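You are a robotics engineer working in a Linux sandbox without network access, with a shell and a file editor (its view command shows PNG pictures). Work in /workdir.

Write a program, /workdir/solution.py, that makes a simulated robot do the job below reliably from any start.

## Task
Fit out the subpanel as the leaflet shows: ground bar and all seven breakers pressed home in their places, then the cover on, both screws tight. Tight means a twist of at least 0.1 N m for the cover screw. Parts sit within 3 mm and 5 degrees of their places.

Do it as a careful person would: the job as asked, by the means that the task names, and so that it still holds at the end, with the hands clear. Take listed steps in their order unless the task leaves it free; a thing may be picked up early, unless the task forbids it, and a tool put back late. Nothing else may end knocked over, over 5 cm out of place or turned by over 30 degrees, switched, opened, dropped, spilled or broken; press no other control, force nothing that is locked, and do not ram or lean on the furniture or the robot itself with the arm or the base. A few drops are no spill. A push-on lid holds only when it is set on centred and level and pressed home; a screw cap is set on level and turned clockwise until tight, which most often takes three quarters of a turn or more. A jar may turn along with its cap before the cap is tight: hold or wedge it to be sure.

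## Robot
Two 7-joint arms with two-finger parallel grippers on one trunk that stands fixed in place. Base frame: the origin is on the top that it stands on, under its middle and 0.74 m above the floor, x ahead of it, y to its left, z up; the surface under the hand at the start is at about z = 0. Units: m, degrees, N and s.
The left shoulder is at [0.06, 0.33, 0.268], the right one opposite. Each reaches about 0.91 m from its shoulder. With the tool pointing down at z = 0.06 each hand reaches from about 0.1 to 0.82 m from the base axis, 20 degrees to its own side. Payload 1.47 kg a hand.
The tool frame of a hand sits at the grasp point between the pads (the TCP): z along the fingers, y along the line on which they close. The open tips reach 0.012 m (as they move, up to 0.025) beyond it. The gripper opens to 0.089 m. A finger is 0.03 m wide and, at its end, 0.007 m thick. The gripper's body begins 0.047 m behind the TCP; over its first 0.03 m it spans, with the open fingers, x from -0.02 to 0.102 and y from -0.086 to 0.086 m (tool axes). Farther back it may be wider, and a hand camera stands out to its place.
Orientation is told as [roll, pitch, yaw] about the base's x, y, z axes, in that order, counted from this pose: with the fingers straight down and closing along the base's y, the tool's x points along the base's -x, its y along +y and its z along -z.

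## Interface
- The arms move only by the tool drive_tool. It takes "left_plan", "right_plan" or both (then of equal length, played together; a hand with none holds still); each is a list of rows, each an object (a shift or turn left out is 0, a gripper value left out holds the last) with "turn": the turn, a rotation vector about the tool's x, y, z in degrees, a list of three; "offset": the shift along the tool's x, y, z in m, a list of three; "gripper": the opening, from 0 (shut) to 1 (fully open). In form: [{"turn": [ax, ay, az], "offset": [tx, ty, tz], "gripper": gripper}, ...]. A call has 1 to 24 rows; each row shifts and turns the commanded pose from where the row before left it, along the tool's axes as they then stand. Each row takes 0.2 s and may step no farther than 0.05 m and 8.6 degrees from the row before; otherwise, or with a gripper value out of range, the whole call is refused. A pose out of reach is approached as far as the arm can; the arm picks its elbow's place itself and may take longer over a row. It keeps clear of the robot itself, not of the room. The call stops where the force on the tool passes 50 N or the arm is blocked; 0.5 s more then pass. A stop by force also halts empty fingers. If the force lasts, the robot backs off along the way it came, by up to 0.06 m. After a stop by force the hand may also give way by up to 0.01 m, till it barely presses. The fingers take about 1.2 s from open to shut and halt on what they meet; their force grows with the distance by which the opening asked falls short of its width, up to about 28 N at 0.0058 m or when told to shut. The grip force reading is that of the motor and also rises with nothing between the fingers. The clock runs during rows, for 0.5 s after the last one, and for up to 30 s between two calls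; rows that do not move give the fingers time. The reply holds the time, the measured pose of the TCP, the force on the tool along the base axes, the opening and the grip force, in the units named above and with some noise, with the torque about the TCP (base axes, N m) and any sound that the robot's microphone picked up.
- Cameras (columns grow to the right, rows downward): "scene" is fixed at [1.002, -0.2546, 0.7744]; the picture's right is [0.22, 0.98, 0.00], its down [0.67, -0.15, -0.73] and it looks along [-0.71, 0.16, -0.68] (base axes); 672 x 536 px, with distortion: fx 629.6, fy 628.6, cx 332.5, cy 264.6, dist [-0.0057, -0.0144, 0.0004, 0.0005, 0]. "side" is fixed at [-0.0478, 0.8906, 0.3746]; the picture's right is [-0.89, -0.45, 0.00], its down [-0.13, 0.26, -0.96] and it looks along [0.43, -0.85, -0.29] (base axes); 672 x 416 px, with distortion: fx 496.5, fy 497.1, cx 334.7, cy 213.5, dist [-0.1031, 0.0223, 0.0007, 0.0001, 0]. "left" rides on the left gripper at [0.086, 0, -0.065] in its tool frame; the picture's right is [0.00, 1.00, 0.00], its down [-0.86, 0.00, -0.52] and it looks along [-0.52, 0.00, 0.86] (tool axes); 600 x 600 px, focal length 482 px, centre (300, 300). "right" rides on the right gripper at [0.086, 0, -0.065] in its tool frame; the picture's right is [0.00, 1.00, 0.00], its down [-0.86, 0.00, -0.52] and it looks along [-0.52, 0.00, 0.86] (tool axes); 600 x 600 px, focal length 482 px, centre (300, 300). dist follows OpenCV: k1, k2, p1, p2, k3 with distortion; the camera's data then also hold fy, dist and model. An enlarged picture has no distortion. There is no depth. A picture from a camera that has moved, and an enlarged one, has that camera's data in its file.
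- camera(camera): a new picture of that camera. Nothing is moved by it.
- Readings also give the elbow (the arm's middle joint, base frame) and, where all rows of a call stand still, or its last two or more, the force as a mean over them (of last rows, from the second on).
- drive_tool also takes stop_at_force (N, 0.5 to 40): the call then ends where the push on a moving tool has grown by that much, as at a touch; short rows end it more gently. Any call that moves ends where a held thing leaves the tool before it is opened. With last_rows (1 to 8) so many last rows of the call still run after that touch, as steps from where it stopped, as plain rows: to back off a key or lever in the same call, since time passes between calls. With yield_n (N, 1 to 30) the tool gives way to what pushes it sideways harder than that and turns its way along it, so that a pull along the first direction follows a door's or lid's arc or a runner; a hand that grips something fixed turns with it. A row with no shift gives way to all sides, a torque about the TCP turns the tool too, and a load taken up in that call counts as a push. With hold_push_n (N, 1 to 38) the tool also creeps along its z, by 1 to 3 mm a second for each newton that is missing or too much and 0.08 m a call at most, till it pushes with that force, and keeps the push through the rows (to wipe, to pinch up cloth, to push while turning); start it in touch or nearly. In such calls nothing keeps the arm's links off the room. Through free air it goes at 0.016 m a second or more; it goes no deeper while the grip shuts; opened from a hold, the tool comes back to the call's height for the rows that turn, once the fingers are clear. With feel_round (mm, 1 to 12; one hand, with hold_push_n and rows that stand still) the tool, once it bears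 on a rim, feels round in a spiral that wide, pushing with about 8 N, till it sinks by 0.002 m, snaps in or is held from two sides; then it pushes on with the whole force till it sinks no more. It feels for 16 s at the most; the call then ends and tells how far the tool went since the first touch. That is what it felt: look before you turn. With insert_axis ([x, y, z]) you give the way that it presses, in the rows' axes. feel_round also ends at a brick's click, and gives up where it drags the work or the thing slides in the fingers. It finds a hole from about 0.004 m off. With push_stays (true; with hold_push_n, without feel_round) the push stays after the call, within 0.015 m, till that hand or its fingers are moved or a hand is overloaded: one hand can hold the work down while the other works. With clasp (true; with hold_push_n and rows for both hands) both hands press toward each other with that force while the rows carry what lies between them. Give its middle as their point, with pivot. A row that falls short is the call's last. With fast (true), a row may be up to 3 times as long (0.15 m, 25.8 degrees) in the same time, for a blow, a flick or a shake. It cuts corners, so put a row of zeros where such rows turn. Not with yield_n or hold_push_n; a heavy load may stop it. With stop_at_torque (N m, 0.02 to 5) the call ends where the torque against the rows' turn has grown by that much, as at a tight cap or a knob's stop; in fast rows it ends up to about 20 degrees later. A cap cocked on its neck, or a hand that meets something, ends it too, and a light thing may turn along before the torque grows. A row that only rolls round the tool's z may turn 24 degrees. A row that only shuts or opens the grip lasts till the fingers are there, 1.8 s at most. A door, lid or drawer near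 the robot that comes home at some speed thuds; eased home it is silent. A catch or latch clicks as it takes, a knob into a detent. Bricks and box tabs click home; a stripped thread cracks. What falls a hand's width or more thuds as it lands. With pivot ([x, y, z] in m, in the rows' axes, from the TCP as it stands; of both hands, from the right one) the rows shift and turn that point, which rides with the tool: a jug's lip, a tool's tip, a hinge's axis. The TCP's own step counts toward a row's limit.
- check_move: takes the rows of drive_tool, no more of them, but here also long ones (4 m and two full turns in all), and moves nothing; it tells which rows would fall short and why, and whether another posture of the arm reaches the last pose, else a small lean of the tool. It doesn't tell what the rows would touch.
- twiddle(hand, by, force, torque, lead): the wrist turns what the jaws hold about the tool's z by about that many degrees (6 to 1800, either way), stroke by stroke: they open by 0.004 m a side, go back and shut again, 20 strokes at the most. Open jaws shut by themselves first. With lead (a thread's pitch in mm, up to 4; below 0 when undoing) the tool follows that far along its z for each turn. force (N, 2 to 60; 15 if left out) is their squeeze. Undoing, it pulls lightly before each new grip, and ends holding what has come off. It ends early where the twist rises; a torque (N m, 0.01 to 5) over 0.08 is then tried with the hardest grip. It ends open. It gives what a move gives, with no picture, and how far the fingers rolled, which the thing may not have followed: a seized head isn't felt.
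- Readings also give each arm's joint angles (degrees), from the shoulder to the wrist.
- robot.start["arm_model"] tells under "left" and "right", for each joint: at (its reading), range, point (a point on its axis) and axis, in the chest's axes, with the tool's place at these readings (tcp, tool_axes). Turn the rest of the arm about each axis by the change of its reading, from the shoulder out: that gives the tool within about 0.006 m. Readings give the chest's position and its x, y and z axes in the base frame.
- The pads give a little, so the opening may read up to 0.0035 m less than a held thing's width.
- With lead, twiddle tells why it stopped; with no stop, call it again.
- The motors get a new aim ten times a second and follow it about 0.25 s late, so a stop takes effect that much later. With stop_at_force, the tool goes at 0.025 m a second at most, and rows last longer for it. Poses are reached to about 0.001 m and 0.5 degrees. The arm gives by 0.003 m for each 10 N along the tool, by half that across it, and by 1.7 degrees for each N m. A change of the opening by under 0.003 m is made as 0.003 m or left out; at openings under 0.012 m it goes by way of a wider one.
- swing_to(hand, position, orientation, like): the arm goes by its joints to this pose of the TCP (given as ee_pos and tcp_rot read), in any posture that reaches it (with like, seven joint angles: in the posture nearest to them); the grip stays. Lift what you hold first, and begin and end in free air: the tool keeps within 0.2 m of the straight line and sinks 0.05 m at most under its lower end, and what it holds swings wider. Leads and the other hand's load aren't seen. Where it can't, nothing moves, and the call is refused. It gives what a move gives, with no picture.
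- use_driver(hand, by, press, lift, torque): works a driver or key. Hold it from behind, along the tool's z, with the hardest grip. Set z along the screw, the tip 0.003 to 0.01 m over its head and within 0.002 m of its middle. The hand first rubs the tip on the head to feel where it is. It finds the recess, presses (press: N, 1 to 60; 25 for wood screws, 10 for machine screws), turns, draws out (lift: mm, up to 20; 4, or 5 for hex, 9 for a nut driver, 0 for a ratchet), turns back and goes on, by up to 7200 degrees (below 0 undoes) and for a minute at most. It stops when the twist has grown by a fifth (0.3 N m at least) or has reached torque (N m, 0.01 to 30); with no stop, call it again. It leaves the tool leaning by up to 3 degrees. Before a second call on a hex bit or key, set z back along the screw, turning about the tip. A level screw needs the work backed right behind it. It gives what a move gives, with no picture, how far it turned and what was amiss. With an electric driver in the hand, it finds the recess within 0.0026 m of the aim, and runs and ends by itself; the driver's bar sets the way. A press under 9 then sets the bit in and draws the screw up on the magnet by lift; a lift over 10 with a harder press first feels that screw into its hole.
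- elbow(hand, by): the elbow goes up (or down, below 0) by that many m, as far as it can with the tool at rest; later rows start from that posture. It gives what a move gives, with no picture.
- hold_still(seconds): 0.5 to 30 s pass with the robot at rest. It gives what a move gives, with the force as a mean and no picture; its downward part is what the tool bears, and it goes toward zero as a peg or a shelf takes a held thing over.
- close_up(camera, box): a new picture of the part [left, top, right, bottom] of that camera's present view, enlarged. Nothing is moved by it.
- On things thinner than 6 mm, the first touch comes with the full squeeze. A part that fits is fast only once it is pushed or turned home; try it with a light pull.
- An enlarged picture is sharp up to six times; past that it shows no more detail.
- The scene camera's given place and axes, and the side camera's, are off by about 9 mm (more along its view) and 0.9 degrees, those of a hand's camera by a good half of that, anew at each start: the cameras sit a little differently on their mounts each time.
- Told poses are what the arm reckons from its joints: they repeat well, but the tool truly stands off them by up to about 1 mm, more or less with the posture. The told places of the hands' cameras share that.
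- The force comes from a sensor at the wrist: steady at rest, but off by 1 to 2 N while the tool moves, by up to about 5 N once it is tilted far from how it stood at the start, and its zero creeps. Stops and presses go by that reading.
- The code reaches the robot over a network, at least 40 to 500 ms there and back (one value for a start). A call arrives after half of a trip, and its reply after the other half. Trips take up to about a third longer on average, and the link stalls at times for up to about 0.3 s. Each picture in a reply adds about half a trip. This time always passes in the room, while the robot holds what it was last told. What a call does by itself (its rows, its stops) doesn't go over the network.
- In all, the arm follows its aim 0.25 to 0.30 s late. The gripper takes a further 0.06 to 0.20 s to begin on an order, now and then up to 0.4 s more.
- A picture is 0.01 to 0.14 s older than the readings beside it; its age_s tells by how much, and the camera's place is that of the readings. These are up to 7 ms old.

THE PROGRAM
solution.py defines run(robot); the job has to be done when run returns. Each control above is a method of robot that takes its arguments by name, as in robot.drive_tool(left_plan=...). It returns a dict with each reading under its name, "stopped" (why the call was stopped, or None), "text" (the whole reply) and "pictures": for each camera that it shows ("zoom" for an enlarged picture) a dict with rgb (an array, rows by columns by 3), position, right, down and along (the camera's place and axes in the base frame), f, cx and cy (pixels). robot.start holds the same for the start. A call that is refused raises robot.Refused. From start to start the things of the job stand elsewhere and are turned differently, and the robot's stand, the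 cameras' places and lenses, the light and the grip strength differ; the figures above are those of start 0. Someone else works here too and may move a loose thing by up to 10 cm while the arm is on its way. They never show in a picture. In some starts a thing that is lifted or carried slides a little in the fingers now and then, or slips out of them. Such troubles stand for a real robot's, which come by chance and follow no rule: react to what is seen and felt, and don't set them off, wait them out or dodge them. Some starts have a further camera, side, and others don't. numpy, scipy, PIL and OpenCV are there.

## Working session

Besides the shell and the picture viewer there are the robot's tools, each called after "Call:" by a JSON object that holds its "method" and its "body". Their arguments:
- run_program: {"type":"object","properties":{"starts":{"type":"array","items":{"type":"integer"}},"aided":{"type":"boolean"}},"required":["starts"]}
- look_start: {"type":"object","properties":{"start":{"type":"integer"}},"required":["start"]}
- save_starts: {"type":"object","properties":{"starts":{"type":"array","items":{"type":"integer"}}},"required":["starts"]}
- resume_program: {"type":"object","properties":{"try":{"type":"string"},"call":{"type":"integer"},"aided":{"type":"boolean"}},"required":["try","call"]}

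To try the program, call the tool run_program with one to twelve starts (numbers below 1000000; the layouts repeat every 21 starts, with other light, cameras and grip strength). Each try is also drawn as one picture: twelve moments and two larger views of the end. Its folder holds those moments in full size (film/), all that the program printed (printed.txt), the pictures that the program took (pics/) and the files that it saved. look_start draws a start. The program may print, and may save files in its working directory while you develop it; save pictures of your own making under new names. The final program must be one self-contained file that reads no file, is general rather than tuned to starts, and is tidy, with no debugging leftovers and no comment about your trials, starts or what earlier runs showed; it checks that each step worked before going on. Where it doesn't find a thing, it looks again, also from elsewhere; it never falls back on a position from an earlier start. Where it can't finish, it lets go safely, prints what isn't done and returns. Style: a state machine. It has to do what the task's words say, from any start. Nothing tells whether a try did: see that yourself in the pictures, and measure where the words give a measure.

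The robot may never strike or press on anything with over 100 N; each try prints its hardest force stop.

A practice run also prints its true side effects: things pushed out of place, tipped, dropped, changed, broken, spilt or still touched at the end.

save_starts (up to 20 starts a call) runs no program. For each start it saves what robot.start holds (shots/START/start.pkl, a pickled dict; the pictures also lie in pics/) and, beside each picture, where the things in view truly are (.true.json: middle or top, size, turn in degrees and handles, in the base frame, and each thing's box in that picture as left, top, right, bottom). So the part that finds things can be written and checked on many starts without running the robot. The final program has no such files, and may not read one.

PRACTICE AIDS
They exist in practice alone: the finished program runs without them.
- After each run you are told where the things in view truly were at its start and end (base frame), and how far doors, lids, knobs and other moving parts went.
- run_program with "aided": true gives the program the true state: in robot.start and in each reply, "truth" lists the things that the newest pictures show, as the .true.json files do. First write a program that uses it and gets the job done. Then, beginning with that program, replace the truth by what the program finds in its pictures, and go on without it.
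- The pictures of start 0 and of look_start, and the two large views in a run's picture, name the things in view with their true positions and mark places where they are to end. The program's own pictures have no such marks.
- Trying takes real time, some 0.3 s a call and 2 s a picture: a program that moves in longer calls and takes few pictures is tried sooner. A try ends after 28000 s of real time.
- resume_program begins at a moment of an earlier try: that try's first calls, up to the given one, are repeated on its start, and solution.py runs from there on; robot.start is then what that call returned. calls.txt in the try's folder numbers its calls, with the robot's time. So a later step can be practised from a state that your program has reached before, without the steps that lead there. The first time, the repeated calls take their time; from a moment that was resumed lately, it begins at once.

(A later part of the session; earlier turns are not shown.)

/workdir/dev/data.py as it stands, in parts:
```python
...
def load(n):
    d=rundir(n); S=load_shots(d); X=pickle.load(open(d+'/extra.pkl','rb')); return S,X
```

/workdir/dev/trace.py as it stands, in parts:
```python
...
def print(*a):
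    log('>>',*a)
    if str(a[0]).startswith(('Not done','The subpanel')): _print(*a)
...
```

```bash
cd /workdir/dev/src; sed -n 340,661p 60_job.py
```

```text
        panel = self.world.panel
        return fit(panel.shape, panel.T, shots, STANDING, radii=NEAR, others=[thing.solid])[0]

    def aim(self):
        """Look at the load and at its seat. Gives the tool's pose that seats it."""
        hand = self.seating.hand
        thing, shot = hand.load, hand.measure_grasp()
        if not shot or not self.handling.holds.is_final(hand.grasp):
            raise Setback(f"the {thing.name} has shifted in the {hand.name} hand")
        panel = self.world.panel.T if thing.kind == "cover" else self.panel_in([shot], thing)     # the cover hides it
        return panel @ self.seating.seat @ hand.grasp.G

    def carry(self):
        """Bring the part right above its seat."""
        hand, step = self.holder, self.step
        self.seating = cheapest(ways_to_seat(hand, step, [hand.grasp]), f"reach the place of the {hand.load.name}")
        hand.travel(self.seating.posture)
        target = self.aim()
        hand.close_in(raised(target, APPROACH), raised(target, step.clear))
        return getattr(self, step.action)

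    def thread(self, target, start, end, force, slack):
        """Feel the part into its seat, from `start` to `end` (mm from the seat, in the panel's axes).

        After a touch it is offered a little aside, most of all along the camera's view, where its place is least sure.
        Gives the tool's pose at the end.
        """
        hand = self.seating.hand
        for aside in ASIDE:
            over, down = (shift(*(self.world.panel.T[:3, :3] @ way + target[:3, :2] @ aside * (1, 1, 0)) * MM) @ target
                          for way in (start, end))
            hand.adjust(over)
            if hand.feel(down, force, 1.5 * MM) < slack * MM:
                return down
            if not hand.still_holds():
                break
        raise Setback(f"the {hand.load.name} does not go in")

    def release(self):
        """Let the part go at its seat. From here on, a setback leads to the check."""
        hand = self.seating.hand
        checks = {"cover": self.check_cover, "screw": self.check_screw, "driver": self.check_driver}
        self.resume = checks.get(self.step.kind, self.check)
        self.let_go_at, self.last_seen = hand.tool, hand.held[:3, 3]
        hand.let_go()
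        return self.resume

    def seat_breaker(self):
        self.thread(self.aim(), (0, 0, 17), (0, 0, 0), 5.0, 4.5)
        self.seating.hand.press(self.due)
        return self.release()

    def seat_bar(self):
        """Thread it onto its pins, leaning away from the wall, and let it slide down."""
        hand, up = self.seating.hand, turn("y", BAR_LEAN / 2)[:3, 2]
        target = self.aim()
        self.thread(target, 3 * up, -4.5 * up, 5.0, 3)
        if angle_between(self.aim(), target) > 2:
            raise Setback("the ground bar has caught on a pin")
        hand.grasp = hand.grasp._replace(play=4 * MM)
        return self.release()

    def sound(self):
        """Touch the cover beside the hole with the load's tip, as one picture doesn't tell how far away that is.

        Gives the seat's pose.
        """
        hand, target = self.seating.hand, self.aim()
        seat = target @ inverse(hand.grasp.G)
        inward = shift(*self.world.panel.T[:3, 0] * -0.014 * np.sign(self.step.seat[0, 3]))
        beside_hole, touching = (inward @ raised(target, height) for height in (self.step.clear, COVER_HEIGHT - self.step.seat[2, 3]))
        hand.adjust(beside_hole, 1 * MM)
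        hand.adjust(raised(touching, 6 * MM), 1 * MM)
        hand.feel(raised(touching, -7 * MM), 2.5, 1 * MM)
        early = hand.tool[2, 3] - touching[2, 3]
        hand.adjust(beside_hole, 2 * MM)
        if abs(early) > 5.5 * MM:
            raise Setback(f"the {hand.load.name} is not held as it seems")
        ray = hand.held[:3, 3] - (hand.tool @ hand.mount)[:3, 3]
        hand.held = shift(*-ray * early / ray[2]) @ hand.held
        return seat

    def seat_screw(self):
        """Feel it into its hole, and let it go from higher up, so that the fingers are clear when the thread takes it."""
        hand, seat = self.seating.hand, self.sound()
        self.resume = self.check_screw      # it may drop into the hole by itself
        entered = raised(self.thread(seat @ hand.grasp.G, (0, 0, 22), (0, 0, 9), 3.0, 5), 5.5 * MM)
        hand.adjust(entered, 1 * MM)
        hand.steady(entered, np.array([(0, 0, SCREW_LENGTH)]), 0.35 * MM)
        return self.release()

    def seat_cover(self):
        target = self.aim()
        self.thread(target, (0, 0, 20), (0, 0, -1), 7.0, 4.5)
        self.seating.hand.steady(shift(z=self.seating.hand.tool[2, 3] - target[2, 3]) @ target, HOLES, 0.5 * MM)
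        return self.release()

    def check_cover(self):
        """See whether its holes lie over the bores. If they are a little off, it is shifted on the rim."""
        thing, world = self.target, self.world
        seat = world.panel.T @ self.step.seat
        holes = apply(seat, HOLES)
        hand = self.view(seat[:3, 3], 0.34, [self.seating.hand], wanted=holes)
        thing.T, share = fit(thing.shape, seat, [hand.look()], radii=(16, *WIDE), others=[world.panel.solid])
        if share < 0.5 or hole_error(thing.T, seat) > 4 * MM:
            return self.look_closer(seat)
        shots = [hand.look(hole, 0.05) for hole in holes]
        thing.T = fit(thing.shape, thing.T, shots, radii=NEAR)[0]
        seat = self.panel_in(shots, thing) @ self.step.seat
        if hole_error(thing.T, seat) > (0.8 + 0.1 * self.touch_ups) * MM:
            self.correction = seat @ inverse(thing.T)
            return self.shift_cover
        self.misfit = inverse(seat) @ thing.T
        return self.tick_off

    def shift_cover(self):
        """Take the cover by its knob just as it was let go, and move it over."""
        _, hand, grasp, posture, _ = self.seating
        self.touch_ups += 1
        hand.grip(grasp.opening)
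        hand.travel(posture)
        hand.close_in(raised(self.let_go_at, APPROACH), self.let_go_at)
        off = (inverse(self.let_go_at) @ hand.tool)[:3, 3] * (1, 0, 1)      # across the knob, the fingers centre it
        end = self.correction @ self.let_go_at @ shift(*off)
        hand.close_on(self.target, grasp)
        hand.adjust(end, 2 * MM)
        hand.steady(end, HOLES, 0.45 * MM)
        return self.release()

    def reach_down(self, place, yaws, height, what):
        """The best plan to point straight down at a place, from this height above it. Its `seat` is the tool's pose there."""
        targets, plans = np.array([place @ turn("z", yaw) @ DOWN for yaw in yaws]), []
        for hand in self.fitters:
            postures, costs = hand.postures(raised(targets, height), hand.room(floor=0), targets)
            plans += [Plan(cost + 0.3 * q[6] ** 2, hand, None, q, target) for cost, target, q in zip(costs, targets, postures)]
        return cheapest(plans, what)

    def press_home(self):
        """Press a part that lies on its seat with the shut fingers, clear of wall and toggle."""
        top = self.world.panel.T @ self.step.seat @ (shift(0.006, 0, 0.0175) if self.step.kind == "bar" else shift(0.014, 0, 0.060))
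        self.resume, self.touch_ups = self.check, self.touch_ups + 1
        self.seating = self.reach_down(raised(top, tip_reach(0)), (0, 180), APPROACH, f"press the {self.target.name} home")
        _, hand, _, posture, target = self.seating
        hand.grip(0)
        hand.travel(posture)
        hand.close_in(raised(target, APPROACH), raised(target, 0.02))
        hand.feel(raised(target, -1 * MM), 4.0, 1.5 * MM)
        hand.press(self.due)
        hand.back_out()
        return self.check

    def check(self):
        """Look whether the part sits where it should."""
        hand, thing, step, world = self.seating.hand, self.target, self.step, self.world
        thing.T = world.panel.T @ step.seat
        hand.grip(0.05)
        if step.kind == "bar":
            self.view(thing.middle, 0.22, [hand])
        shot = hand.look()
        panel = self.panel_in([shot], thing)
        seat = panel @ step.seat
        others = [(panel, world.panel.shape.boxes)]
        thing.T, share = fit(thing.shape, seat, [shot], spread(3, 3, 2, 2, 2, 3), others=others)
        seen = share + 0.3 * thing.shape.evidence(shot, thing.T, others) > 0.65
        return (seen and self.verdict(seat, 3 * MM, 4)) or self.look_closer(seat)

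    def verdict(self, seat, height, angle):
        """The next state for a part that lies on its seat, within this height and angle. None if it doesn't."""
        thing, step = self.target, self.step
        off = min((inverse(seat @ turn("z", yaw)) @ thing.T for yaw in step.yaws), key=lambda T: angle_between(T, np.eye(4)))
        *aside, high = apply(off, thing.shape.middle) - thing.shape.middle
        if np.hypot(*aside) > 3 * MM or high > height or angle_between(off, np.eye(4)) > angle:
            return None
        if high < 2.5 * MM and (self.link.snaps >= self.due or self.touch_ups >= 2):
            return self.tick_off
        return self.press_home if self.touch_ups < 2 else None

    def look_closer(self, expected):
        """The part is not seen on its seat, so it counts as loose again."""
        self.target.T, self.resume = expected, self.choose
        self.world.loose.append(self.target)
        raise Setback(f"the pictures don't show the {self.step.goal}")

    def height_of_screw(self, step):
        screw = Thing("screw", raised(self.world.panel.T @ step.seat, 3 * MM))
        shots = views_round(self.fitters, apply(screw.T, (0, 0, SCREW_LENGTH)), 0.2, 0.09)
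        if not shots:
            raise Setback("there is no place to look from")
        return screw_height(shots, [(self.panel_in([shot], screw), self.world.panel.shape.boxes) for shot in shots], step.seat)

    def check_screw(self):
        if self.height_of_screw(self.step) is None:
            self.resume = self.choose
            raise Setback(f"the pictures don't show the {self.step.goal}")
        return self.tick_off

    def tick_off(self):
        step, panel = self.steps.pop(0), self.world.panel
        if step.kind not in ("screw", "driver"):
            panel.shape = panel.shape.joined(self.target.shape, step.seat @ self.misfit)
        print(f"Done: {step.goal}.")
        self.resume, self.setbacks, self.missed, self.mistaken, self.last_seen = self.choose, 0, [], [], None
        self.due, self.touch_ups, self.handovers, self.misfit = self.link.snaps + 1, 0, 0, np.eye(4)
        return self.choose

    # ---- Working with the screwdriver

    def find_tip(self):
        """Find the tip's height by touch, and bring it over the screw."""
        hand = self.seating.hand
        hand.partner.park()
        self.bore, self.heights = self.sound(), []
        hand.adjust(hand.upright_at(self.bore, self.step.clear), 1 * MM)
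        return self.wind_back

    def wind_back(self):
        """Lift the tip, wind the wrist back and aim anew: the handle gives a little in the fingers at each stroke."""
        hand, bore = self.seating.hand, self.bore
        low = self.heights[-1] + 6.5 * MM if self.heights else 0.014
        high = low + 0.018      # from here the camera sees the tip against the plain cover
        hand.adjust(hand.upright_at(bore, high), 2 * MM)
        hand.spin(bore, high, -hand.arm.handed * np.degrees(hand.q[6]) - STROKE / 2, 22, fast=True)
        shot = hand.look(hand.held[:3, 3], 0.04)
        T, share = fit(hand.load.shape, hand.held, [shot], spread(0.01, 0.01, 0.01, 0.7, 0.7, 0.01), hand.tool)
        hand.held = (T if share > 0.6 else hand.held) @ shift(*np.array(ASIDE[self.setbacks // 2]) * MM)
        hand.adjust(hand.upright_at(bore, low), 1 * MM)
        hand.steady(hand.upright_at(bore, low), np.zeros((1, 3)), 0.6 * MM)
        return self.stroke

    def stroke(self):
        """Feel the tip into the recess and turn. The tip's height tells how the screw goes down."""
        hand, bore, heights = self.seating.hand, self.bore, self.heights
        if hand.feel(hand.upright_at(bore, -4 * MM), 3.0, 1 * MM) < 1.2 * MM:
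            self.steps.insert(0, next(step for step in STEPS if step.kind == "screw" and distance(step.seat, self.step.seat) < 0.03))
            raise Setback("the screw is not in its hole")
        stopped = self.drive_screw(STROKE, 8)
        heights.append(hand.held[2, 3] - bore[2, 3])
        if stopped:
            return self.check_twist
        if len(heights) > 2 and heights[-3] - heights[-1] < 0.7 * MM:
            raise Setback("the screw does not go down")
        return self.wind_back

    def drive_screw(self, degrees, step):
        """Press and turn. Gives whether the twist has ended the turn."""
        hand = self.seating.hand
        stopped = hand.spin(self.bore, hand.held[2, 3] - self.bore[2, 3], degrees, step, hold_push_n=10.0, stop_at_torque=TWIST)
        if stopped and "torque" not in stopped:
            raise Setback(f"the screwdriver was stopped: {stopped}")
        return bool(stopped)

    def check_twist(self):
        """The screw is tight if it is down on the cover and bears the twist once more."""
        if not self.drive_screw(20, 2):
            return self.wind_back
        if abs(self.heights[-1]) > 2 * MM:
            raise Setback("the screw is tight, but it does not seem to be down")
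        self.seating.hand.back_out()
        return self.tick_off

    def put_back(self):
        hand, target = self.seating.hand, self.aim()
        hand.adjust(raised(target, 8 * MM), 1 * MM)
        if hand.feel(raised(target, -1 * MM), 2.5, 1 * MM) > 7 * MM:
            raise Setback("something lies in the screwdriver's place")
        return self.release()

    def is_back(self, driver):
        place = self.world.panel.T @ self.step.seat
        moved = np.linalg.norm(driver.middle - apply(place, driver.shape.middle))
        return moved < 0.04 and driver.T[:3, 2] @ place[:3, 2] > np.cos(np.radians(22))

    def check_driver(self):
        thing = self.target
        thing.T = self.world.panel.T @ self.step.seat
        if not self.confirm(thing, self.view(thing.middle, 0.28, self.fitters).look()):
            return self.look_closer(thing.T)
        self.world.loose.append(thing)
        return self.tick_off

    # ---- Ending, and what to do after a setback

    def finish(self):
        for hand in self.hands:
            hand.park()
        print("The subpanel is fitted out.")

    def recover(self):
        """Get the hands out of close quarters, and find out what they still hold."""
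        for hand in self.hands:
            if hand.load and not hand.still_holds():
                self.last_seen = hand.held[:3, 3]
                hand.load = hand.grasp = None
        if all(hand.load for hand in self.hands):
            next(hand for hand in self.hands if hand.way_out is not None).let_go()
        for hand in self.hands:
            hand.back_out()
        return self.regrip if self.holder else self.resume

    def give_up(self):
        """Put down what is still held, clear the hands and tell what is left to do."""
        with contextlib.suppress(Setback):
            self.recover()
            if self.holder:
                self.set_down()
        for hand in self.hands:
            with contextlib.suppress(Setback):
                if hand.load:
                    hand.way_out = hand.tool
                    hand.feel(raised(hand.tool, -hand.tool[2, 3]), 3.0)
                    hand.let_go()
                hand.park()
        for step in self.steps:
            print(f"Not done: {step.goal}.")


def hole_error(T, seat):
    return np.abs(apply(inverse(seat) @ T, HOLES) - HOLES)[:, :2].max()


def run(robot):
    Job(robot).run()
```

```bash
cd /workdir/dev/src; cat 45_world.py 50_hand.py 55_mover.py
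```

```text
# ------------------------------------------------------------------------------------------------
# What is known of the bench
# ------------------------------------------------------------------------------------------------

def column(radius, low, high):
    """Three boxes that enclose an upright cylinder (mm)."""
    return np.array([box_mm(-a * radius, a * radius, -b * radius, b * radius, low, high)
                     for a, b in ((1, 0.5), (0.5, 1), (0.87, 0.87))])


def slab(height):
    return np.eye(4), [box_mm(-400, 1100, -1400, 1400, -100, height / MM)]


TRUNK = [*((turn("z", angle), [box_mm(-55, 55, -15, 15, 0, 48)]) for angle in range(0, 180, 30)),
         (np.eye(4), np.vstack([column(42, 48, 75), [box_mm(-110, 85, -30, 30, 70, 125)]])),
         (shift(z=0.1) @ turn("y", -12), column(26, 0, 900))]
ARM_BASE = np.vstack([column(64, 0, 15), column(52, 0, 150), column(44, 150, 340), [box_mm(-105, 0, -35, 35, 0, 75)]])
SHOULDER = column(105, 160, 380)
PATCH = 0.16        # half the width of what is searched at a time


class World:
    def __init__(self, shoulders):
        self.bases = [(shift(*shoulder[:2]), ARM_BASE) for shoulder in shoulders]
        self.robot = TRUNK + self.bases
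        self.panel = self.leaflet = None
        self.loose = []

    def things(self):
        return [thing for thing in (self.panel, self.leaflet) if thing] + self.loose

    def all_of(self, kind):
        return [thing for thing in self.loose if thing.kind == kind]

    def work_area(self):
        y = self.panel.T[1, 3]
        return np.array([(-0.04, y - 0.5), (0.71, y + 0.55)])

    def over_panel(self, place):
        return (np.abs(apply(inverse(self.panel.T), place)[:2]) < (0.086, 0.139)).all()

    def hazard(self, places):
        """From 0 to 1: how likely a thing that slips at these places is to bounce off the bench or into the neighbouring work."""
        inland = ((0.39, 0.55) - np.abs(places[..., :2] - self.panel.T[:2, 3] + (0, 0.05))).min(-1)
        return np.exp(-(np.maximum(inland, 0) / (0.03 + 0.4 * places[..., 2])) ** 2)

    def patches(self, first):
        """The middles of patches that cover the work area, beginning at `first` or else at the panel."""
        low, high = self.work_area() + [[0.13], [-0.13]]
        grid = [np.array((x, y, 0.02)) for x in np.linspace(low[0], high[0], 3) for y in np.linspace(low[1], high[1], 4)]
        first = np.r_[(self.panel.middle if first is None else first)[:2], 0.02]
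        return [first] + sorted(grid, key=lambda place: np.linalg.norm(place - first))

    def blockers(self, without=None):
        """What may stand between a camera and the bench."""
        return self.robot + [thing.solid for thing in self.things() if thing is not without]

    def share_in_view(self, thing, shot):
        return shot.sees(apply(thing.T, corners_of(thing.shape.bounds)), Solids(self.blockers(without=thing))).mean()

    def hunt(self, kind, shots, place, reach, without=None, more=()):
        """A search of these pictures for a thing that lies within reach of the place."""
        things = [thing.solid for thing in self.things() if thing is not without]
        return Hunt(kind, shots, place[:2] + [[-reach], [reach]], self.robot, things + list(more))

    def keep_out(self):
        """Space that belongs to the neighbouring work, or that has not been looked at yet."""
        if self.leaflet is None:
            return [box_mm(0, 1100, -1400, 1400, 0, 150), box_mm(470, 1100, -1400, 1400, 0, 270)]
        x, y = self.panel.T[:2, 3] / MM
        return [box_mm(730, 1100, -1400, y + 280, 0, 250), box_mm(130, 730, -1400, y - 530, 0, 150),
                box_mm(500, 730, -1400, y - 480, 0, 270), box_mm(x - 130, x + 130, -1400, y - 455, 0, 60)]

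    def obstacles(self, without=None):
        return [(np.eye(4), self.keep_out())] + self.blockers(without)

# ------------------------------------------------------------------------------------------------
# The robot's controls
# ------------------------------------------------------------------------------------------------

class Setback(Exception):
    """A step did not work as planned; the state machine looks again and tries anew."""


class Refusal(Setback):
    """The robot has refused a call, and nothing has moved."""


class Link:
    """Calls the robot and keeps its latest readings."""

    def __init__(self, robot):
        self.robot = robot
        self.readings = dict(robot.start)
        self.snaps = 0      # how often something was heard to snap home

    def call(self, control, **arguments):
        try:
            reply = getattr(self.robot, control)(**arguments)
        except self.robot.Refused as refusal:
            raise Refusal(f"{control} was refused: {refusal}") from None
        if "time_s" in reply:
            self.readings = reply
        self.snaps += any(line.startswith("heard") and ("snap" in line or "click" in line) for line in reply["text"].splitlines())
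        return reply


def rows_through(poses):
    """The rows for drive_tool that lead from each of these poses to the next."""
    moves = [inverse(a) @ b for a, b in itertools.pairwise(poses)]
    return [{"offset": move[:3, 3].tolist(), "turn": Rotation.from_matrix(move[:3, :3]).as_rotvec(degrees=True).tolist()}
            for move in moves]


class Hand:
    """One arm with its gripper and camera."""

    def __init__(self, link, name):
        self.link, self.name = link, name
        self.arm = Arm(name, link.robot.start)
        self.mount = CAMERA_MOUNT.copy()

    def reading(self, key):
        return np.array(self.link.readings[f"{self.name}_{key}"], float)

    @property
    def tool(self):
        return shift(*self.reading("ee_pos")) @ turn("xyz", self.reading("tcp_rot")) @ DOWN

    @property
    def q(self):
        return np.radians(self.reading("joint angles"))

    @property
    def opening(self):
        return float(self.reading("opening"))

    def drive(self, rows, **options):
        return self.link.call("drive_tool", **{f"{self.name}_plan": rows}, **options)

    def along(self, poses, **options):
        """Lead the tool through these poses. Gives the reason if the move was stopped."""
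        rows = rows_through([self.tool, *poses])
        for first in range(0, len(rows), 24):
            stopped = self.drive(rows[first:first + 24], **options)["stopped"]
            if stopped:
                return stopped
        return None

    def line(self, target, step=0.03, **options):
        here = self.tool
        count = int(max(distance(here, target) / step, angle_between(here, target) / 7.5)) + 1
        return self.along([between(here, target, (k + 1) / count) for k in range(count)], **options)

    def swing(self, q):
        """Go to a posture by the joints or, if the robot refuses that, lead the tool along the same way."""
        T = self.arm.layout(q[None])[0][0]
        angles = Rotation.from_matrix((T @ DOWN)[:3, :3]).as_euler("xyz", degrees=True)
        try:
            stopped = self.link.call("swing_to", hand=self.name, position=T[:3, 3].tolist(),
                                     orientation=angles.tolist(), like=np.degrees(q).tolist())["stopped"]
        except Refusal:
            stride = int(np.abs(q - self.q).sum()) + 1
            path = self.arm.layout(np.linspace(self.q, q, 16 * stride + 1))[0]
            if "fall short" in self.link.call("check_move", **{f"{self.name}_plan": rows_through(path[::stride])})["text"]:
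                raise
            stopped = self.along(path[1:], stop_at_force=20.0)
        if stopped:
            raise Setback(f"the {self.name} arm was stopped on its way: {stopped}")

    def grip(self, opening):
        return self.drive([{"gripper": float(np.clip(opening / OPEN, 0, 1))}])

    def rest(self, seconds=0.5):
        return self.link.call("hold_still", seconds=seconds)

    def in_view(self):
        """Parts of the robot, other than the fingers, that may show in a picture."""
        return []

    def look(self, at=None, span=None):
        """A picture; with `at` and `span` (m), enlarged round that place."""
        if at is not None:
            local = apply(inverse(self.tool @ self.mount), at)
            focal = self.link.robot.start["pictures"][self.name]["f"]
            half = float(np.clip(focal * span / 2 / local[2], 50, 300))
            middle = np.clip(300 + focal * local[:2] / local[2], half, 600 - half)
            box = np.round(np.r_[middle - half, middle + half]).astype(int).tolist()
            picture = self.link.call("close_up", camera=self.name, box=box)["pictures"]["zoom"]
        else:
            picture = self.link.call("camera", camera=self.name)["pictures"][self.name]
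        return Shot(picture, self, self.reading("ee_pos"), self.opening, self.in_view())


# ------------------------------------------------------------------------------------------------
# Free postures, and ways between them
# ------------------------------------------------------------------------------------------------

MARGIN = 0.03       # the gap kept from everything on the way


class Mover(Hand):
    """A hand that plans its own way past what stands on the bench and past its partner."""

    def __init__(self, link, name):
        super().__init__(link, name)
        self.world = self.partner = None
        self.load = self.grasp = None
        self.dice = np.random.default_rng(0)

    def links(self, q):
        centres, radius = self.arm.layout(q[None])[1][0], self.arm.ball_radius
        return np.eye(4), np.stack([centres - 0.9 * radius[:, None], centres + 0.9 * radius[:, None]], 1)

    def body(self, q=None):
        tool = self.tool if q is None else self.arm.layout(q[None])[0][0]
        held = [(tool @ inverse(self.grasp.G), self.load.shape.boxes)] if self.load else []
        return [self.links(self.q if q is None else q), (tool, hand_boxes(self.opening)), *held]

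    def in_view(self):
        return [self.links(self.q), *self.partner.body()[:2]]

    def room(self, *more, floor=0.04, without=None):
        """What this arm keeps clear of. Small things may lie anywhere on the bench, hence the floor."""
        shoulder = shift(*self.partner.arm.shoulder[:2]), SHOULDER
        return Solids([*self.world.obstacles(without), shoulder, slab(floor), *more])

    def arm_gap(self, q, room):
        """For each posture, how near the arm's links come to the room or to its own hand."""
        T, balls = self.arm.layout(q)
        radius = self.arm.ball_radius
        upper = np.einsum("nki,nij->nkj", balls[:, :6] - T[:, None, :3, 3], T[:, :3, :3])
        own = Solids([(np.eye(4), hand_boxes(OPEN)[:-1])]).gap_to_points(upper) - radius[:6] + 0.02
        return np.hstack([room.gap_to_points(balls[:, 3:]) - radius[3:], own]).min(1)

    def hand_gap(self, T, room, opening=None):
        """For each pose of the tool, how near the hand and its load come to the room."""
        gaps = [room.gap_to_boxes(T, hand_boxes(self.opening if opening is None else opening))]
        if self.load:
            gaps.append(room.gap_to_boxes(T @ inverse(self.grasp.G), self.load.shape.boxes))
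        return np.hstack(gaps).min(1)

    def clearance(self, q, room):
        return np.minimum(self.arm_gap(q, room), self.hand_gap(self.arm.layout(q)[0], room))

    def postures(self, targets, room, then=None, flipped=False):
        """For each target the easiest posture with the arm clear, and its cost (infinite if there is none).

        With `then`, the arm also has to get from there to these poses. A `flipped` wrist reaches nearer to the shoulder.
        """
        swivels = (0, 0.7, -0.7, 1.4, -1.4)
        q = np.vstack([self.arm.seeds(np.asarray(targets), swivel, flipped) for swivel in swivels])
        cost, first = np.zeros(len(q)), None
        for goals in (targets,) if then is None else (targets, then):
            q, reached = self.arm.solve(np.tile(goals, (len(swivels), 1, 1)), q)
            gaps = self.arm_gap(q, room)
            strain = self.arm.strain(q) + 30 * np.maximum(MARGIN - gaps, 0)
            cost = np.maximum(cost, np.where(reached & (gaps > 0.008), strain, np.inf))
            first = q if first is None else first
        cost = (cost + 0.08 * np.linalg.norm(first - self.q, axis=1)).reshape(len(swivels), -1)
        best = cost.argmin(0), np.arange(len(targets))
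        return first.reshape(len(swivels), -1, 7)[best], cost[best]

    def exposure(self, nodes):
        """For the leg between any two of these postures, the load's mean hazard."""
        total = np.zeros((len(nodes), len(nodes)))
        for share in (0.1, 0.3, 0.5) if self.load else ():
            tools = self.arm.layout((nodes[:, None] * (1 - share) + nodes * share).reshape(-1, 7))[0]
            places = (tools @ inverse(self.grasp.G) @ shift(*self.load.shape.middle))[:, :3, 3]
            total += self.world.hazard(places).reshape(total.shape)
        return (total + total.T) / 6

    def route(self, goal, room, shunned):
        """Postures to swing through: the shortest chain of free legs that does not set out for a `shunned` one.

        A load is kept low and away from the bench's edges.
        """
        ends = np.array([self.q, goal])
        tools = self.arm.layout(ends)[0]
        end_gaps = self.clearance(ends, room)

        def free(a, b):
            q = np.linspace(a, b, int(np.abs(a - b).max() / 0.05) + 3)
            away = np.linalg.norm(self.arm.layout(q)[0][:, None, :3, 3] - tools[:, :3, 3], axis=2)
            needed = np.minimum(end_gaps - 0.3 * np.abs(end_gaps) - 0.002 + 0.2 * away, MARGIN).min(1)
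            return (self.clearance(q, room) >= needed).all()

        if not shunned and self.exposure(ends)[0, 1] < 0.03 and free(*ends):
            return [goal]
        drawn_back = [move for T in tools for back in (0.06, 0.15) for move in (T @ shift(z=-back), raised(T, back))]
        stops = self.arm.solve(np.array(drawn_back), np.repeat(ends, 4, axis=0))[0]
        blends = ends[0] + self.dice.random((80, 1)) * (ends[1] - ends[0]) + self.dice.normal(0, 0.35, (80, 7))
        stops = np.vstack([stops, np.clip(blends - (0, 0.4, 0, 0, 0, 0, 0), *(self.arm.limits.T * 0.95))])
        if self.load:
            drawn_in = self.arm.layout(stops)[0]
            drawn_in[:, :3, 3] = np.clip(drawn_in[:, :3, 3], *self.world.panel.T[:3, 3] + [(-0.12, -0.35, 0.16), (0.06, 0.27, 0.27)])
            stops = np.vstack([stops[:48], self.arm.solve(drawn_in, stops)[0]])
        usable = self.arm.strain(stops) < max(self.arm.strain(ends).max() + 1, 5)
        nodes = np.vstack([ends, stops[usable & (self.clearance(stops, room) > min(end_gaps.min(), MARGIN))]])
        length = np.linalg.norm(nodes[:, None] - nodes, axis=2) * (1 + 15 * self.exposure(nodes)) + 0.5
        for stop in shunned:
            length[0, np.abs(nodes - stop).max(1) < 0.5 * np.abs(ends[0] - stop).max()] = 0
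        checked = set()
        while len(checked) < 400:
            before = dijkstra(length, indices=0, return_predecessors=True)[1]
            if before[1] < 0:
                break
            chain = [1]
            while chain[0] != 0:
                chain.insert(0, before[chain[0]])
            for leg in zip(chain, chain[1:]):
                if leg not in checked:
                    checked.add(leg)
                    if not free(*nodes[list(leg)]):
                        length[leg] = 0
                        break
            else:
                return list(nodes[chain[1:]])
        return None

    def pieces(self, start, end):
        """The stops that cut a leg into pieces that swing_to takes as straight enough."""
        path = np.linspace(start, end, 13)
        points = self.arm.layout(path)[0][:, :3, 3]
        bow = np.linalg.norm(points - np.linspace(points[0], points[-1], 13), axis=1).max()
        if bow > 0.15 or min(points[0, 2], points[-1, 2]) - points[:, 2].min() > 0.035:
            return self.pieces(start, path[6]) + self.pieces(path[6], end)
        return [end]

    def follow(self, leg):
        """Swing along one leg. False if the arm has taken up another posture on the way."""
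        for stop in self.pieces(self.q, leg):
            self.swing(stop)
            if np.abs(self.q - stop).max() > 0.7:
                return False
        return True

    def travel(self, goal, meeting=False):
        """Go to a posture. Unless the hands are to meet, the partner makes way if it has to."""
        target, shunned = self.arm.layout(goal[None])[0][0], []
        crowded = self.clearance(goal[None], Solids(self.partner.body()))[0] < MARGIN
        for _ in range(5):
            if crowded and not meeting:
                self.partner.park()
            chain = self.route(goal, self.room(*self.partner.body()), shunned)
            crowded = not chain
            for leg in chain or ():
                try:
                    if not self.follow(leg):
                        break
                except Refusal:
                    crowded, shunned = True, shunned + [leg]
                    break
            if distance(self.tool, target) < 5 * MM and angle_between(self.tool, target) < 3:
                return
        raise Refusal(f"the {self.name} arm finds no free way")

    def park(self):
        side = np.sign(self.arm.shoulder[1])
        place = shift(0.3, side * 0.55, 0.36) @ turn("z", 180 + side * 40) @ DOWN
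        if distance(self.tool, place) > 0.02:
            self.travel(self.postures([place], Solids())[0][0], meeting=True)

    def viewpoint(self, target, away, slants=(0, 15, -15, 31, 45), yaws=range(0, 360, 30), wanted=None):
        """The cost of the best posture from which the camera looks at the target, and that posture.

        A slant is the camera's angle from the vertical; the first one listed is preferred. The
        more of the `wanted` points are in view, the better.
        """
        choices = list(itertools.product(yaws, slants))
        cameras = np.array([shift(*target) @ turn("z", yaw) @ turn("y", CAMERA_LEAN - slant) @ DOWN
                            @ pose(CAMERA_MOUNT[:3, :3]) @ shift(z=-away) for yaw, slant in choices])
        tools, room = cameras @ inverse(CAMERA_MOUNT), self.room()
        q, cost = self.postures(tools, room)
        cost[self.hand_gap(tools, room, OPEN) < MARGIN / 2] = np.inf
        wanted = target + 0.03 * (CORNERS[::2] - (0.5, 0.5, 0)) if wanted is None else wanted
        for k in np.flatnonzero(np.isfinite(cost)):
            local = apply(inverse(cameras[k]), wanted)
            blockers = Solids(self.world.blockers() + [self.links(q[k]), (tools[k], finger_boxes(OPEN)[:6])])
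            seen = (np.abs(local[:, :2]).max(1) < 0.58 * local[:, 2]) & ~blockers.hide(wanted, cameras[k, :3, 3])
            cost[k] += 6 * (1 - seen.mean()) + ((choices[k][1] - slants[0]) / 22) ** 2
        return cost.min(), q[cost.argmin()]
```

```bash
cd /workdir/dev; cat src/56_worker.py src/30_arm.py; cat a3.py a5.py snap.py build.sh
```

```text
# ------------------------------------------------------------------------------------------------
# Handling things
# ------------------------------------------------------------------------------------------------

LEAST_SHARE = {"cover": 0.5, "bar": 0.65}       # of a thing's edges that a close view has to show
SLIDES = [np.eye(4), shift(z=5 * MM), shift(x=5 * MM), shift(x=-5 * MM), shift(z=-5 * MM), shift(z=10 * MM),
          turn("y", 10), turn("y", -10)]


class Worker(Mover):
    """A hand that closes in on things, holds them and lets them go."""

    def __init__(self, link, name):
        super().__init__(link, name)
        self.way_out = None     # the pose to which it draws back from close quarters
        self.holding_at = 0.0

    @property
    def held(self):
        """The pose of the load."""
        return self.tool @ inverse(self.grasp.G)

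    @held.setter
    def held(self, T):
        self.grasp = self.grasp._replace(G=inverse(T) @ self.tool)

    def look_at(self, thing):
        """A picture of the thing, enlarged if the thing is small."""
        return self.look(thing.middle, 0.09) if thing.kind == "screw" else self.look()

    def reach(self, target, within, **options):
        """Move straight, and once more if the arm's friction has left it short. Gives the reason of a stop."""
        stopped = self.line(target, **options)
        if not stopped and distance(self.tool, target) > within:
            stopped = self.line(target, **options)
        return stopped

    def move(self, target, within=3 * MM, **options):
        stopped = self.reach(target, within, **options)
        if stopped or distance(self.tool, target) > 5 * MM:
            raise Setback(f"the {self.name} hand was stopped: {stopped or 'it is out of reach'}")

    def adjust(self, target, within=0.4 * MM):
        """A small move that should touch nothing."""
        if distance(self.tool, target) > 0.035 or angle_between(self.tool, target) > 20:
            raise Setback(f"the {self.name} hand is too far from where it should be")
        self.move(target, within, stop_at_force=12.0)

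    def steady(self, target, points, within):
        """The joints come to rest a little off. Move again until these points of the load are over their places."""
        points = apply(inverse(self.grasp.G), points)
        for _ in range(20):
            if np.abs(apply(self.tool, points) - apply(target, points))[:, :2].max() < within:
                break
            self.line(shift(*self.dice.normal(0, 0.2 * MM, 3)) @ target, stop_at_force=12.0)

    def feel(self, target, force=4.0, step=4 * MM):
        """Go gently towards the target until something is touched. Gives the way that is left."""
        self.reach(target, 0.6 * MM, step=step, stop_at_force=force)
        return distance(self.tool, target)

    def close_in(self, start, target):
        """Go from the start of a straight approach to its end, and remember the way out."""
        self.way_out = self.tool
        self.adjust(start, 2 * MM)
        self.way_out = start
        if self.feel(target) > 2 * MM:
            raise Setback(f"something is in the way of the {self.name} hand")

    def back_out(self):
        way_out, self.way_out = self.way_out, None
        if way_out is not None:
            self.move(way_out)

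    def close_on(self, thing, grasp):
        """Close with full force, but no farther: if the thing slips, the fingers should not catch it by a corner."""
        self.grip(grasp.width - grasp.slack - 3.5 * MM)
        if abs(self.opening - grasp.width) > grasp.slack:
            closed_to = self.opening
            self.grip(grasp.opening)
            raise Setback(f"the {self.name} hand has missed the {thing.name} and closed to {closed_to / MM:.0f} mm")
        self.load, self.grasp, self.holding_at = thing, grasp, self.opening

    def still_holds(self):
        return self.opening > max(self.holding_at - 4 * MM, 2 * MM)

    def let_go(self):
        """Open and draw back. Gives the thing that was held."""
        thing, grasp = self.load, self.grasp
        thing.T = self.held
        self.load = self.grasp = None
        self.grip(grasp.opening)
        self.back_out()
        return thing

    def locate_load(self, shot):
        """The load's pose by a picture, or None. It is sought farther off only if it is not where it should be."""
        thing, shape = self.load, self.load.shape
        if not self.still_holds():
            raise Setback(f"the {thing.name} has left the {self.name} hand")
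        if thing.kind == "screw":       # too little of it shows, unless this hand has it by the head
            return held_screw(shot, self.held) if shot.hand is self and 8 * MM < self.opening < 13 * MM else self.held
        pads, others = self.tool @ shift(z=tip_reach(self.opening) - 5 * MM), [self.world.panel.solid]
        thing.T, share = fit(shape, self.held, [shot], spread(1, 1, 1, 0.6, 1.5, 0.6), pads, NEAR, others)
        needed = max(share + 0.12, 0.55)
        telling = shot.hand is self or thing.kind != "driver"       # a view from aside leaves the oval handle's distance open
        for slide in SLIDES if share < 0.75 and telling else ():
            start = pads @ slide @ inverse(pads) @ self.held
            T, found = fit(shape, start, [shot], spread(3, 1, 3, 0.6, 5, 0.6), pads, WIDE, others)
            if found > needed:
                thing.T, share, needed = T, found, found + 0.03
        if share < LEAST_SHARE.get(thing.kind, 0.6):
            return None
        thing.settle([shot], others)
        return thing.T

    def measure_grasp(self, viewer=None):
        """See, by its own camera or the viewer's, how the load sits in the fingers. Gives the picture if it does show that."""
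        self.load.T = self.held
        shot = (viewer or self).look_at(self.load)
        T = self.locate_load(shot)
        if T is None:
            return None
        self.held = T
        return shot

    def upright_at(self, axis, height, degrees=0.0):
        """The tool's pose that has the load on a frame's z axis, at this height and turned on clockwise by these degrees."""
        yaw = heading((inverse(axis) @ self.held)[:3, 0])
        return axis @ shift(z=height) @ turn("z", yaw - degrees) @ self.grasp.G

    def spin(self, axis, height, degrees, step, **options):
        """Turn the load about that axis, by `step` degrees a row. Gives the reason if the turn was stopped."""
        turns = np.linspace(0, degrees, int(abs(degrees) / step) + 2)[1:]
        try:
            return self.along([self.upright_at(axis, height, by) for by in turns], **options)
        finally:
            self.way_out = raised(self.tool, 0.06)

    def press(self, until):
        """Push along the tool, harder if need be, until that many snaps have been heard. Then ease off."""
        for force in (30.0, 38.0, 38.0):
            self.drive([{}] * 8, hold_push_n=force)
            if self.link.snaps >= until:
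                break
        self.drive([{}] * 6, hold_push_n=2.0)


# ------------------------------------------------------------------------------------------------
# Arm kinematics, for many postures at once. Joint angles are in radians.
# ------------------------------------------------------------------------------------------------

FOLDING = np.radians([0, 0, 0, 5, 0, 0, 0])     # the elbow may fold right up to its limit


def skew(v):
    return np.array([[0, -v[2], v[1]], [v[2], 0, -v[0]], [-v[1], v[0], 0]])


class Arm:
    def __init__(self, name, start):
        model = start["arm_model"][name]
        chest = pose(np.array(start["chest axes"], float).T, start["chest position"])
        self.name = name
        self.reference = np.radians(model["at"])
        self.limits = np.radians(model["range"])
        self.points = apply(chest, model["point"])
        self.axes = np.array(model["axis"]) @ chest[:3, :3].T
        self.axes /= np.linalg.norm(self.axes, axis=1, keepdims=True)
        self.skews = np.array([skew(axis) for axis in self.axes])
        self.tool = chest @ pose(Rotation.from_matrix(np.array(model["tool_axes"]).T).as_matrix(), model["tcp"])
        self.shoulder = self.points[0]
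        self.handed = np.sign(self.axes[0, 2])
        self.ball_link, self.ball_centre, self.ball_radius = self._balls()

    def _balls(self):
        """Balls that enclose the links from the shoulder to the flange."""
        shoulder, _, upper, elbow, wrist, _, flange = self.points
        forearm = wrist + self.axes[4] * ((elbow - wrist) @ self.axes[4])
        knuckle = flange + self.axes[6] * ((wrist - flange) @ self.axes[6])
        balls = [(1, shoulder + share * (upper - shoulder), 0.075) for share in (0.0, 0.35, 0.7)]
        balls += [(2, elbow, 0.095)]
        balls += [(3, forearm + share * (wrist - forearm), 0.062) for share in (0.1, 0.33, 0.56, 0.78)]
        balls += [(4, wrist, 0.07), (5, knuckle, 0.058), (5, (knuckle + flange) / 2, 0.052)]
        return tuple(np.array(column) for column in zip(*balls))

    def _links(self, q):
        """Rotation and shift of each link from the reference posture."""
        change = q - self.reference
        R, p = np.broadcast_to(np.eye(3), (len(q), 3, 3)), np.zeros((len(q), 3))
        rotations, shifts = [], []
        for K, point, angle in zip(self.skews, self.points, change.T):
            own = np.eye(3) + np.sin(angle)[:, None, None] * K + (1 - np.cos(angle))[:, None, None] * (K @ K)
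            turned = R @ own
            R, p = turned, p + R @ point - turned @ point
            rotations.append(R)
            shifts.append(p)
        return np.stack(rotations, 1), np.stack(shifts, 1)

    def _tool_of(self, R, p):
        T = np.tile(np.eye(4), (len(R), 1, 1))
        T[:, :3, :3] = R[:, 6] @ self.tool[:3, :3]
        T[:, :3, 3] = R[:, 6] @ self.tool[:3, 3] + p[:, 6]
        return T

    def layout(self, q):
        """The tool's poses and the centres of the arm's balls."""
        R, p = self._links(q)
        balls = np.einsum("nkij,kj->nki", R[:, self.ball_link], self.ball_centre) + p[:, self.ball_link]
        return self._tool_of(R, p), balls

    def solve(self, targets, q, rounds=25):
        """Damped least squares from the postures q. Gives the postures and which of them got there."""
        low, high = self.limits.T
        for step in range(rounds + 1):
            R, p = self._links(q)
            T = self._tool_of(R, p)
            twist = Rotation.from_matrix(targets[:, :3, :3] @ T[:, :3, :3].transpose(0, 2, 1)).as_rotvec()
            error = np.hstack([targets[:, :3, 3] - T[:, :3, 3], 0.25 * twist])
            size = np.linalg.norm(error, axis=1)
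            if step == rounds or size.max() < 1e-4:
                return q, size < 5e-4
            axes = np.einsum("nkij,kj->nki", R, self.axes)
            points = np.einsum("nkij,kj->nki", R, self.points) + p
            J = np.concatenate([np.cross(axes, T[:, None, :3, 3] - points), 0.25 * axes], axis=2)
            damping = (1e-5 + 0.05 * size ** 2)[:, None, None] * np.eye(6)
            move = (J @ np.linalg.solve(J.transpose(0, 2, 1) @ J + damping, error[..., None]))[..., 0]
            move *= np.minimum(1, 0.5 / np.maximum(np.abs(move).max(1, keepdims=True), 1e-9))
            q = q + move
            q[:, ::2] = (q[:, ::2] + np.pi) % (2 * np.pi) - np.pi
            q[:, 1::2] = np.clip(q[:, 1::2], low[1::2], high[1::2])

    def seeds(self, targets, swivel, flipped=False):
        """Elbow-up postures that nearly reach the targets, with the upper arm rolled by `swivel`."""
        upper, fore = 0.2977, 0.3512
        wrist = targets[:, :3, 3] - 0.247 * targets[:, :3, 2] - self.shoulder
        out = np.maximum(np.hypot(wrist[:, 0], wrist[:, 1]) + 0.06 * targets[:, 2, 2], 0.05)
        span = np.clip(np.hypot(out, wrist[:, 2]), 0.12, 0.63)
        bend = np.arccos((upper ** 2 + fore ** 2 - span ** 2) / (2 * upper * fore))
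        lift = np.arccos((upper ** 2 + span ** 2 - fore ** 2) / (2 * upper * span))
        q = np.zeros((len(targets), 7))
        q[:, 0] = np.arctan2(wrist[:, 1], wrist[:, 0]) - swivel
        q[:, 1] = np.pi / 2 - np.arctan2(wrist[:, 2], out) - lift - 0.177
        q[:, 2] = swivel
        q[:, 3] = np.pi + 0.4 - bend
        forearm = (Rotation.from_euler("ZYZ", q[:, :3]) * Rotation.from_rotvec(q[:, 3:4] * (0, 1, 0))).as_matrix()
        rest = forearm.transpose(0, 2, 1) @ targets[:, :3, :3] * (-1, -1, 1)
        q[:, 4] = np.arctan2(rest[:, 1, 2], rest[:, 0, 2])
        q[:, 5] = np.arccos(np.clip(rest[:, 2, 2], -1, 1))
        q[:, 6] = np.arctan2(rest[:, 2, 1], -rest[:, 2, 0])
        if flipped:
            q[:, 4:] = q[:, 4:] * (1, -1, 1) + (np.pi, 0, np.pi)
        q[:, ::2] = (q[:, ::2] * self.handed + np.pi) % (2 * np.pi) - np.pi
        return q

    def strain(self, q):
        """How awkward postures are: twisted, near a limit or near a singularity. Infinite if unusable."""
        room = np.degrees(np.minimum(q - self.limits[:, 0], self.limits[:, 1] - q + FOLDING)).min(1)
        back, elbow, wrist = np.degrees([-q[:, 1], q[:, 3], np.abs(q[:, 5])])
        cost = (0.25 * q[:, 2] ** 2 + 0.2 * q[:, 4] ** 2 + 0.03 * q[:, 6] ** 2 + 0.5 * (q[:, 5] < 0)
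                + (np.maximum(25 - room, 0) / 15) ** 2 + (np.maximum(60 - elbow, 0) / 20) ** 2
                + (np.maximum(25 - wrist, 0) / 15) ** 2 + (np.maximum(back - 50, 0) / 10) ** 2)
        return np.where((room > 6) & (elbow > 33) & (wrist > 8), cost, np.inf)


from snap import *
job=job_at(sys.argv[1],int(sys.argv[2])); th=job.target; job.missed=[]; print(th.middle*1000,heading(th.T[:3,2]))
for mk in (True,):
  P=sorted(job.pick_plans(th,[],mk),key=lambda p:p.cost); print(len(P))
  for p in P[:8]:
    T=th.T@p.grasp.G; q=p.hand.arm.solve(T[None],p.posture[None])[0]
    print(p.hand.name,round(p.cost,1),f'w{p.grasp.width*1000:.0f} play{p.grasp.play*1000:.0f} lean{tilt_of(T@DOWN):.0f} cam{heading(T[:3,0]):.0f}',(T[:3,3]*1000).round(),np.degrees(q[0]).round(),(p.hand.room(floor=-.05,without=th).gap_to_boxes(T[None],hand_boxes(p.grasp.opening),.03)*1000).round().min(),(p.hand.arm_gap(q,p.hand.room(floor=0))*1000).round())
from w10 import *
def ang(g):
    c=(g.G@CAMERA_MOUNT)[:3,3]; return np.degrees(np.arccos(abs((np.array((0,0,.15))-c)[2])/np.linalg.norm(np.array((0,0,.15))-c)))
def desc(th,p):
    tip=apply(p.grasp.G,(0,0,tip_reach(p.grasp.width)))*1000; a=p.grasp.G[:3,2]; T=th.T@p.grasp.G
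    way=np.array([above(T,h) for h in (0,.03,.06,.08)])
    return f"{p.hand.name[0]} {p.cost:4.1f} z{tip[2]:.0f} d{np.hypot(*tip[:2])/np.hypot(*a[:2]):.1f} sl{np.degrees(np.arcsin(a[2])):.0f} lean{tilt_of(T@DOWN):.0f} v{ang(p.grasp):.0f} g{Solids(p.hand.world.bases).gap_to_boxes(way,hand_boxes(p.grasp.opening)).min()*1000:.0f} {'F' if p.posture[5]<0 else ''}"
print(len(HOLDS['driver'].others))
for n in [int(a) for a in sys.argv[1:]]:
    t=time.time(); job,th=djob(n); P=sorted(job.pick_plans(th,[],True),key=lambda p:p.cost); D=list(dict.fromkeys(desc(th,p)[7:] for p in P[:12]))
    print(n,(th.middle*1000).round()[:2],desc(th,P[0]) if P else None,np.degrees(P[0].posture).round() if P else '','|',' | '.join(D[1:3]),f'{time.time()-t:.0f}s',flush=True)
from tv import *
class FakeRobot:
    class Refused(Exception): pass
    def __init__(s,start): s.start=start
def job_at(run,c=None):
    d=f'/workdir/runs/{run}'; SN=pickle.load(open(d+'/snap.pkl','rb')); c=max(SN) if c is None else c
    job=Job(FakeRobot(pickle.load(open(d+'/start.pkl','rb'))))
    src=open('/workdir/dev/trace.py').read(); ns=dict(globals()); exec(src[src.index('def _restore'):src.index('_SNAP={}')],ns); ns['_restore'](job,SN[c][1])
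    if 'readings' in SN[c][1]: job.hands[0].link.readings=SN[c][1]['readings']
    return job
#!/bin/bash
# build.sh            -> final file;  build.sh "dict(...)" -> traced dev file
cd /workdir/dev
cat src/*.py > ../solution.py
if [ -n "$1" ]; then echo "DEV=$1" >> ../solution.py; cat trace.py $2 >> ../solution.py; fi
python -m pyflakes ../solution.py 2>/dev/null; python -c "import ast;ast.parse(open('/workdir/solution.py').read())"
```

```bash
cd /workdir/dev; python - <<'E'
import pickle,collections,re
g=pickle.load(open('guard.pkl','rb')); print(type(g),len(g)); 
print(g[:2] if isinstance(g,list) else list(g.items())[:2])
E
ls /workdir/runs/045*; head -c 2500 /workdir/runs/045*/printed.txt; grep -h "refused\|Refus" /workdir/runs/044_start114/log.txt | head -5 | cut -c1-400; time python a3.py 044_start108 623
```

```text
<class 'list'> 332
[('own', array([[ 0.60409882, -0.78255692,  0.15056322,  0.22838747],
       [-0.77875441, -0.53960554,  0.31994912,  0.18841731],
       [-0.16913365, -0.31053266, -0.93539472,  0.07      ],
       [ 0.        ,  0.        ,  0.        ,  1.        ]]), array([[ 0.60409882, -0.78255692,  0.15056322,  0.0906159 ],
       [-0.77875441, -0.53960554,  0.31994912,  0.30425769],
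       [-0.16913365, -0.31053266, -0.93539472,  0.07      ],
       [ 0.        ,  0.        ,  0.        ,  1.        ]]), 0.0399, 0.07, 0.0), ('own', array([[-0.81231589, -0.0933128 , -0.57570446,  0.25159555],
       [-0.07023254,  0.9955851 , -0.06227124,  0.43812559],
       [ 0.57897348, -0.01015073, -0.81528319,  0.07      ],
       [ 0.        ,  0.        ,  0.        ,  1.        ]]), array([[-0.81231589, -0.0933128 , -0.57570446,  0.09483556],
       [-0.07023254,  0.9955851 , -0.06227124,  0.3496592 ],
       [ 0.57897348, -0.01015073, -0.81528319,  0.07      ],
       [ 0.        ,  0.        ,  0.        ,  1.        ]]), 0.0399, 0.077, 0.0)]
/workdir/runs/045_start0:
calls.txt
film
film.png
log.txt
pics
printed.txt
probe.pkl
solution.py

/workdir/runs/045_start21:
calls.txt
film
film.png
log.txt
pics
printed.txt
probe.pkl
solution.py
==> /workdir/runs/045_start0/printed.txt <==

==> /workdir/runs/045_start21/printed.txt <==
   REFUSED 57 swing_to {'hand': 'left', 'position': [0.359, 0.044, 0.23], 'orientation': [-117.034, 6.337, -4.617], 'like': [9.19, 24.408, -2.879, 147.378, 99.505, 116.981, 106.446]} swing_to was refused: it found no way there; nothing moved [-11.8, 0.5, 8.7, 122.3, 40.8, 101.3, 130.3] [60.2, -43.6, -30.3, 160.6, 60.7, 34.8, -6.0]
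   REFUSED 224 swing_to {'hand': 'left', 'position': [0.413, 0.09, 0.235], 'orientation': [-117.244, -32.001, 7.628], 'like': [-0.382, 26.941, -2.211, 134.586, 88.518, 115.711, 74.987]} swing_to was refused: it found no way there; nothing moved [5.4, 1.8, 2.0, 143.2, 61.5, 76.1, 44.5] [54.5, -25.3, -28.2, 149.1, 81.3, 41.0, 26.4]
   REFUSED 541 swing_to {'hand': 'left', 'position': [0.292, 0.093, 0.149], 'orientation': [22.332, 20.35, 141.175], 'like': [66.188, -38.053, -35.648, 168.623, 7.034, 26.07, -15.358]} swing_to was refused: it found no way there; nothing moved [127.7, -32.6, -45.8, 160.9, 148.7, -48.0, 3.6] [-41.0, -29.2, -1.0, 122.6, -0.5, 86.7, -1.8]
   REFUSED 705 swing_to {'hand': 'left', 'position': [0.202, 0.354, 0.096], 'orientation': [0.0, -0.001, -86.91], 'like': [58.94, -38.967, -46.122, 166.109, 143.38, -49.446, -41.134]} swing_to was refused: it found no way there; nothing moved [47.2, -55.6, -28.9, 161.7, 122.6, -32.5, -98.3] [13.1, -37.6, -2.9, 162.9, 87.7, 58.7, -4.2]
   REFUSED 708 swing_to {'hand': 'left', 'position': [0.202, 0.354, 0.096], 'orientation': [0.0, -0.001, -86.91], 'like': [58.94, -38.967, -46.122, 166.109, 143.38, -49.446, -41.134]} swing_to was refused: it found no way there; nothing moved [54.1, -58.4, -28.0, 151.7, 128.7, -44.4, -103.9] [-40.8, -29.1, -1.3, 122.5, -0.5, 86.7, -1.7]
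[21.5  77.81  4.25] -66.41542604790921
54
right 12.2 w23 play14 lean13 cam69 [23. 82. 29.] [ 37.  31.  56. 128. -27.  49.  44.] 8.0 [26.]
right 12.4 w19 play14 lean13 cam84 [22. 82. 29.] [ 39.  32.  56. 127. -30.  52.  33.] 9.0 [20.]
right 12.5 w19 play14 lean8 cam84 [22. 85. 28.] [ 39.  28.  55. 131. -32.  45.  34.] 8.0 [11.]
right 13.0 w23 play14 lean8 cam69 [24. 85. 28.] [ 38.  28.  55. 132. -29.  43.  46.] 5.0 [16.]
right 13.1 w25 play14 lean13 cam54 [24. 81. 29.] [ 36.  30.  56. 131. -23.  45.  55.] 4.0 [30.]
right 13.2 w23 play14 lean13 cam69 [22. 78. 29.] [ 37.  30.  56. 129. -27.  49.  44.] 4.0 [23.]
right 13.2 w16 play14 lean13 cam94 [21. 82. 29.] [ 41.  32.  56. 127. -33.  53.  26.] 5.0 [16.]
right 13.3 w19 play14 lean13 cam84 [22. 78. 29.] [ 39.  31.  56. 128. -30.  51.  33.] 5.0 [18.]
real	0m2.648s
user	0m2.802s
sys	0m0.044s
```

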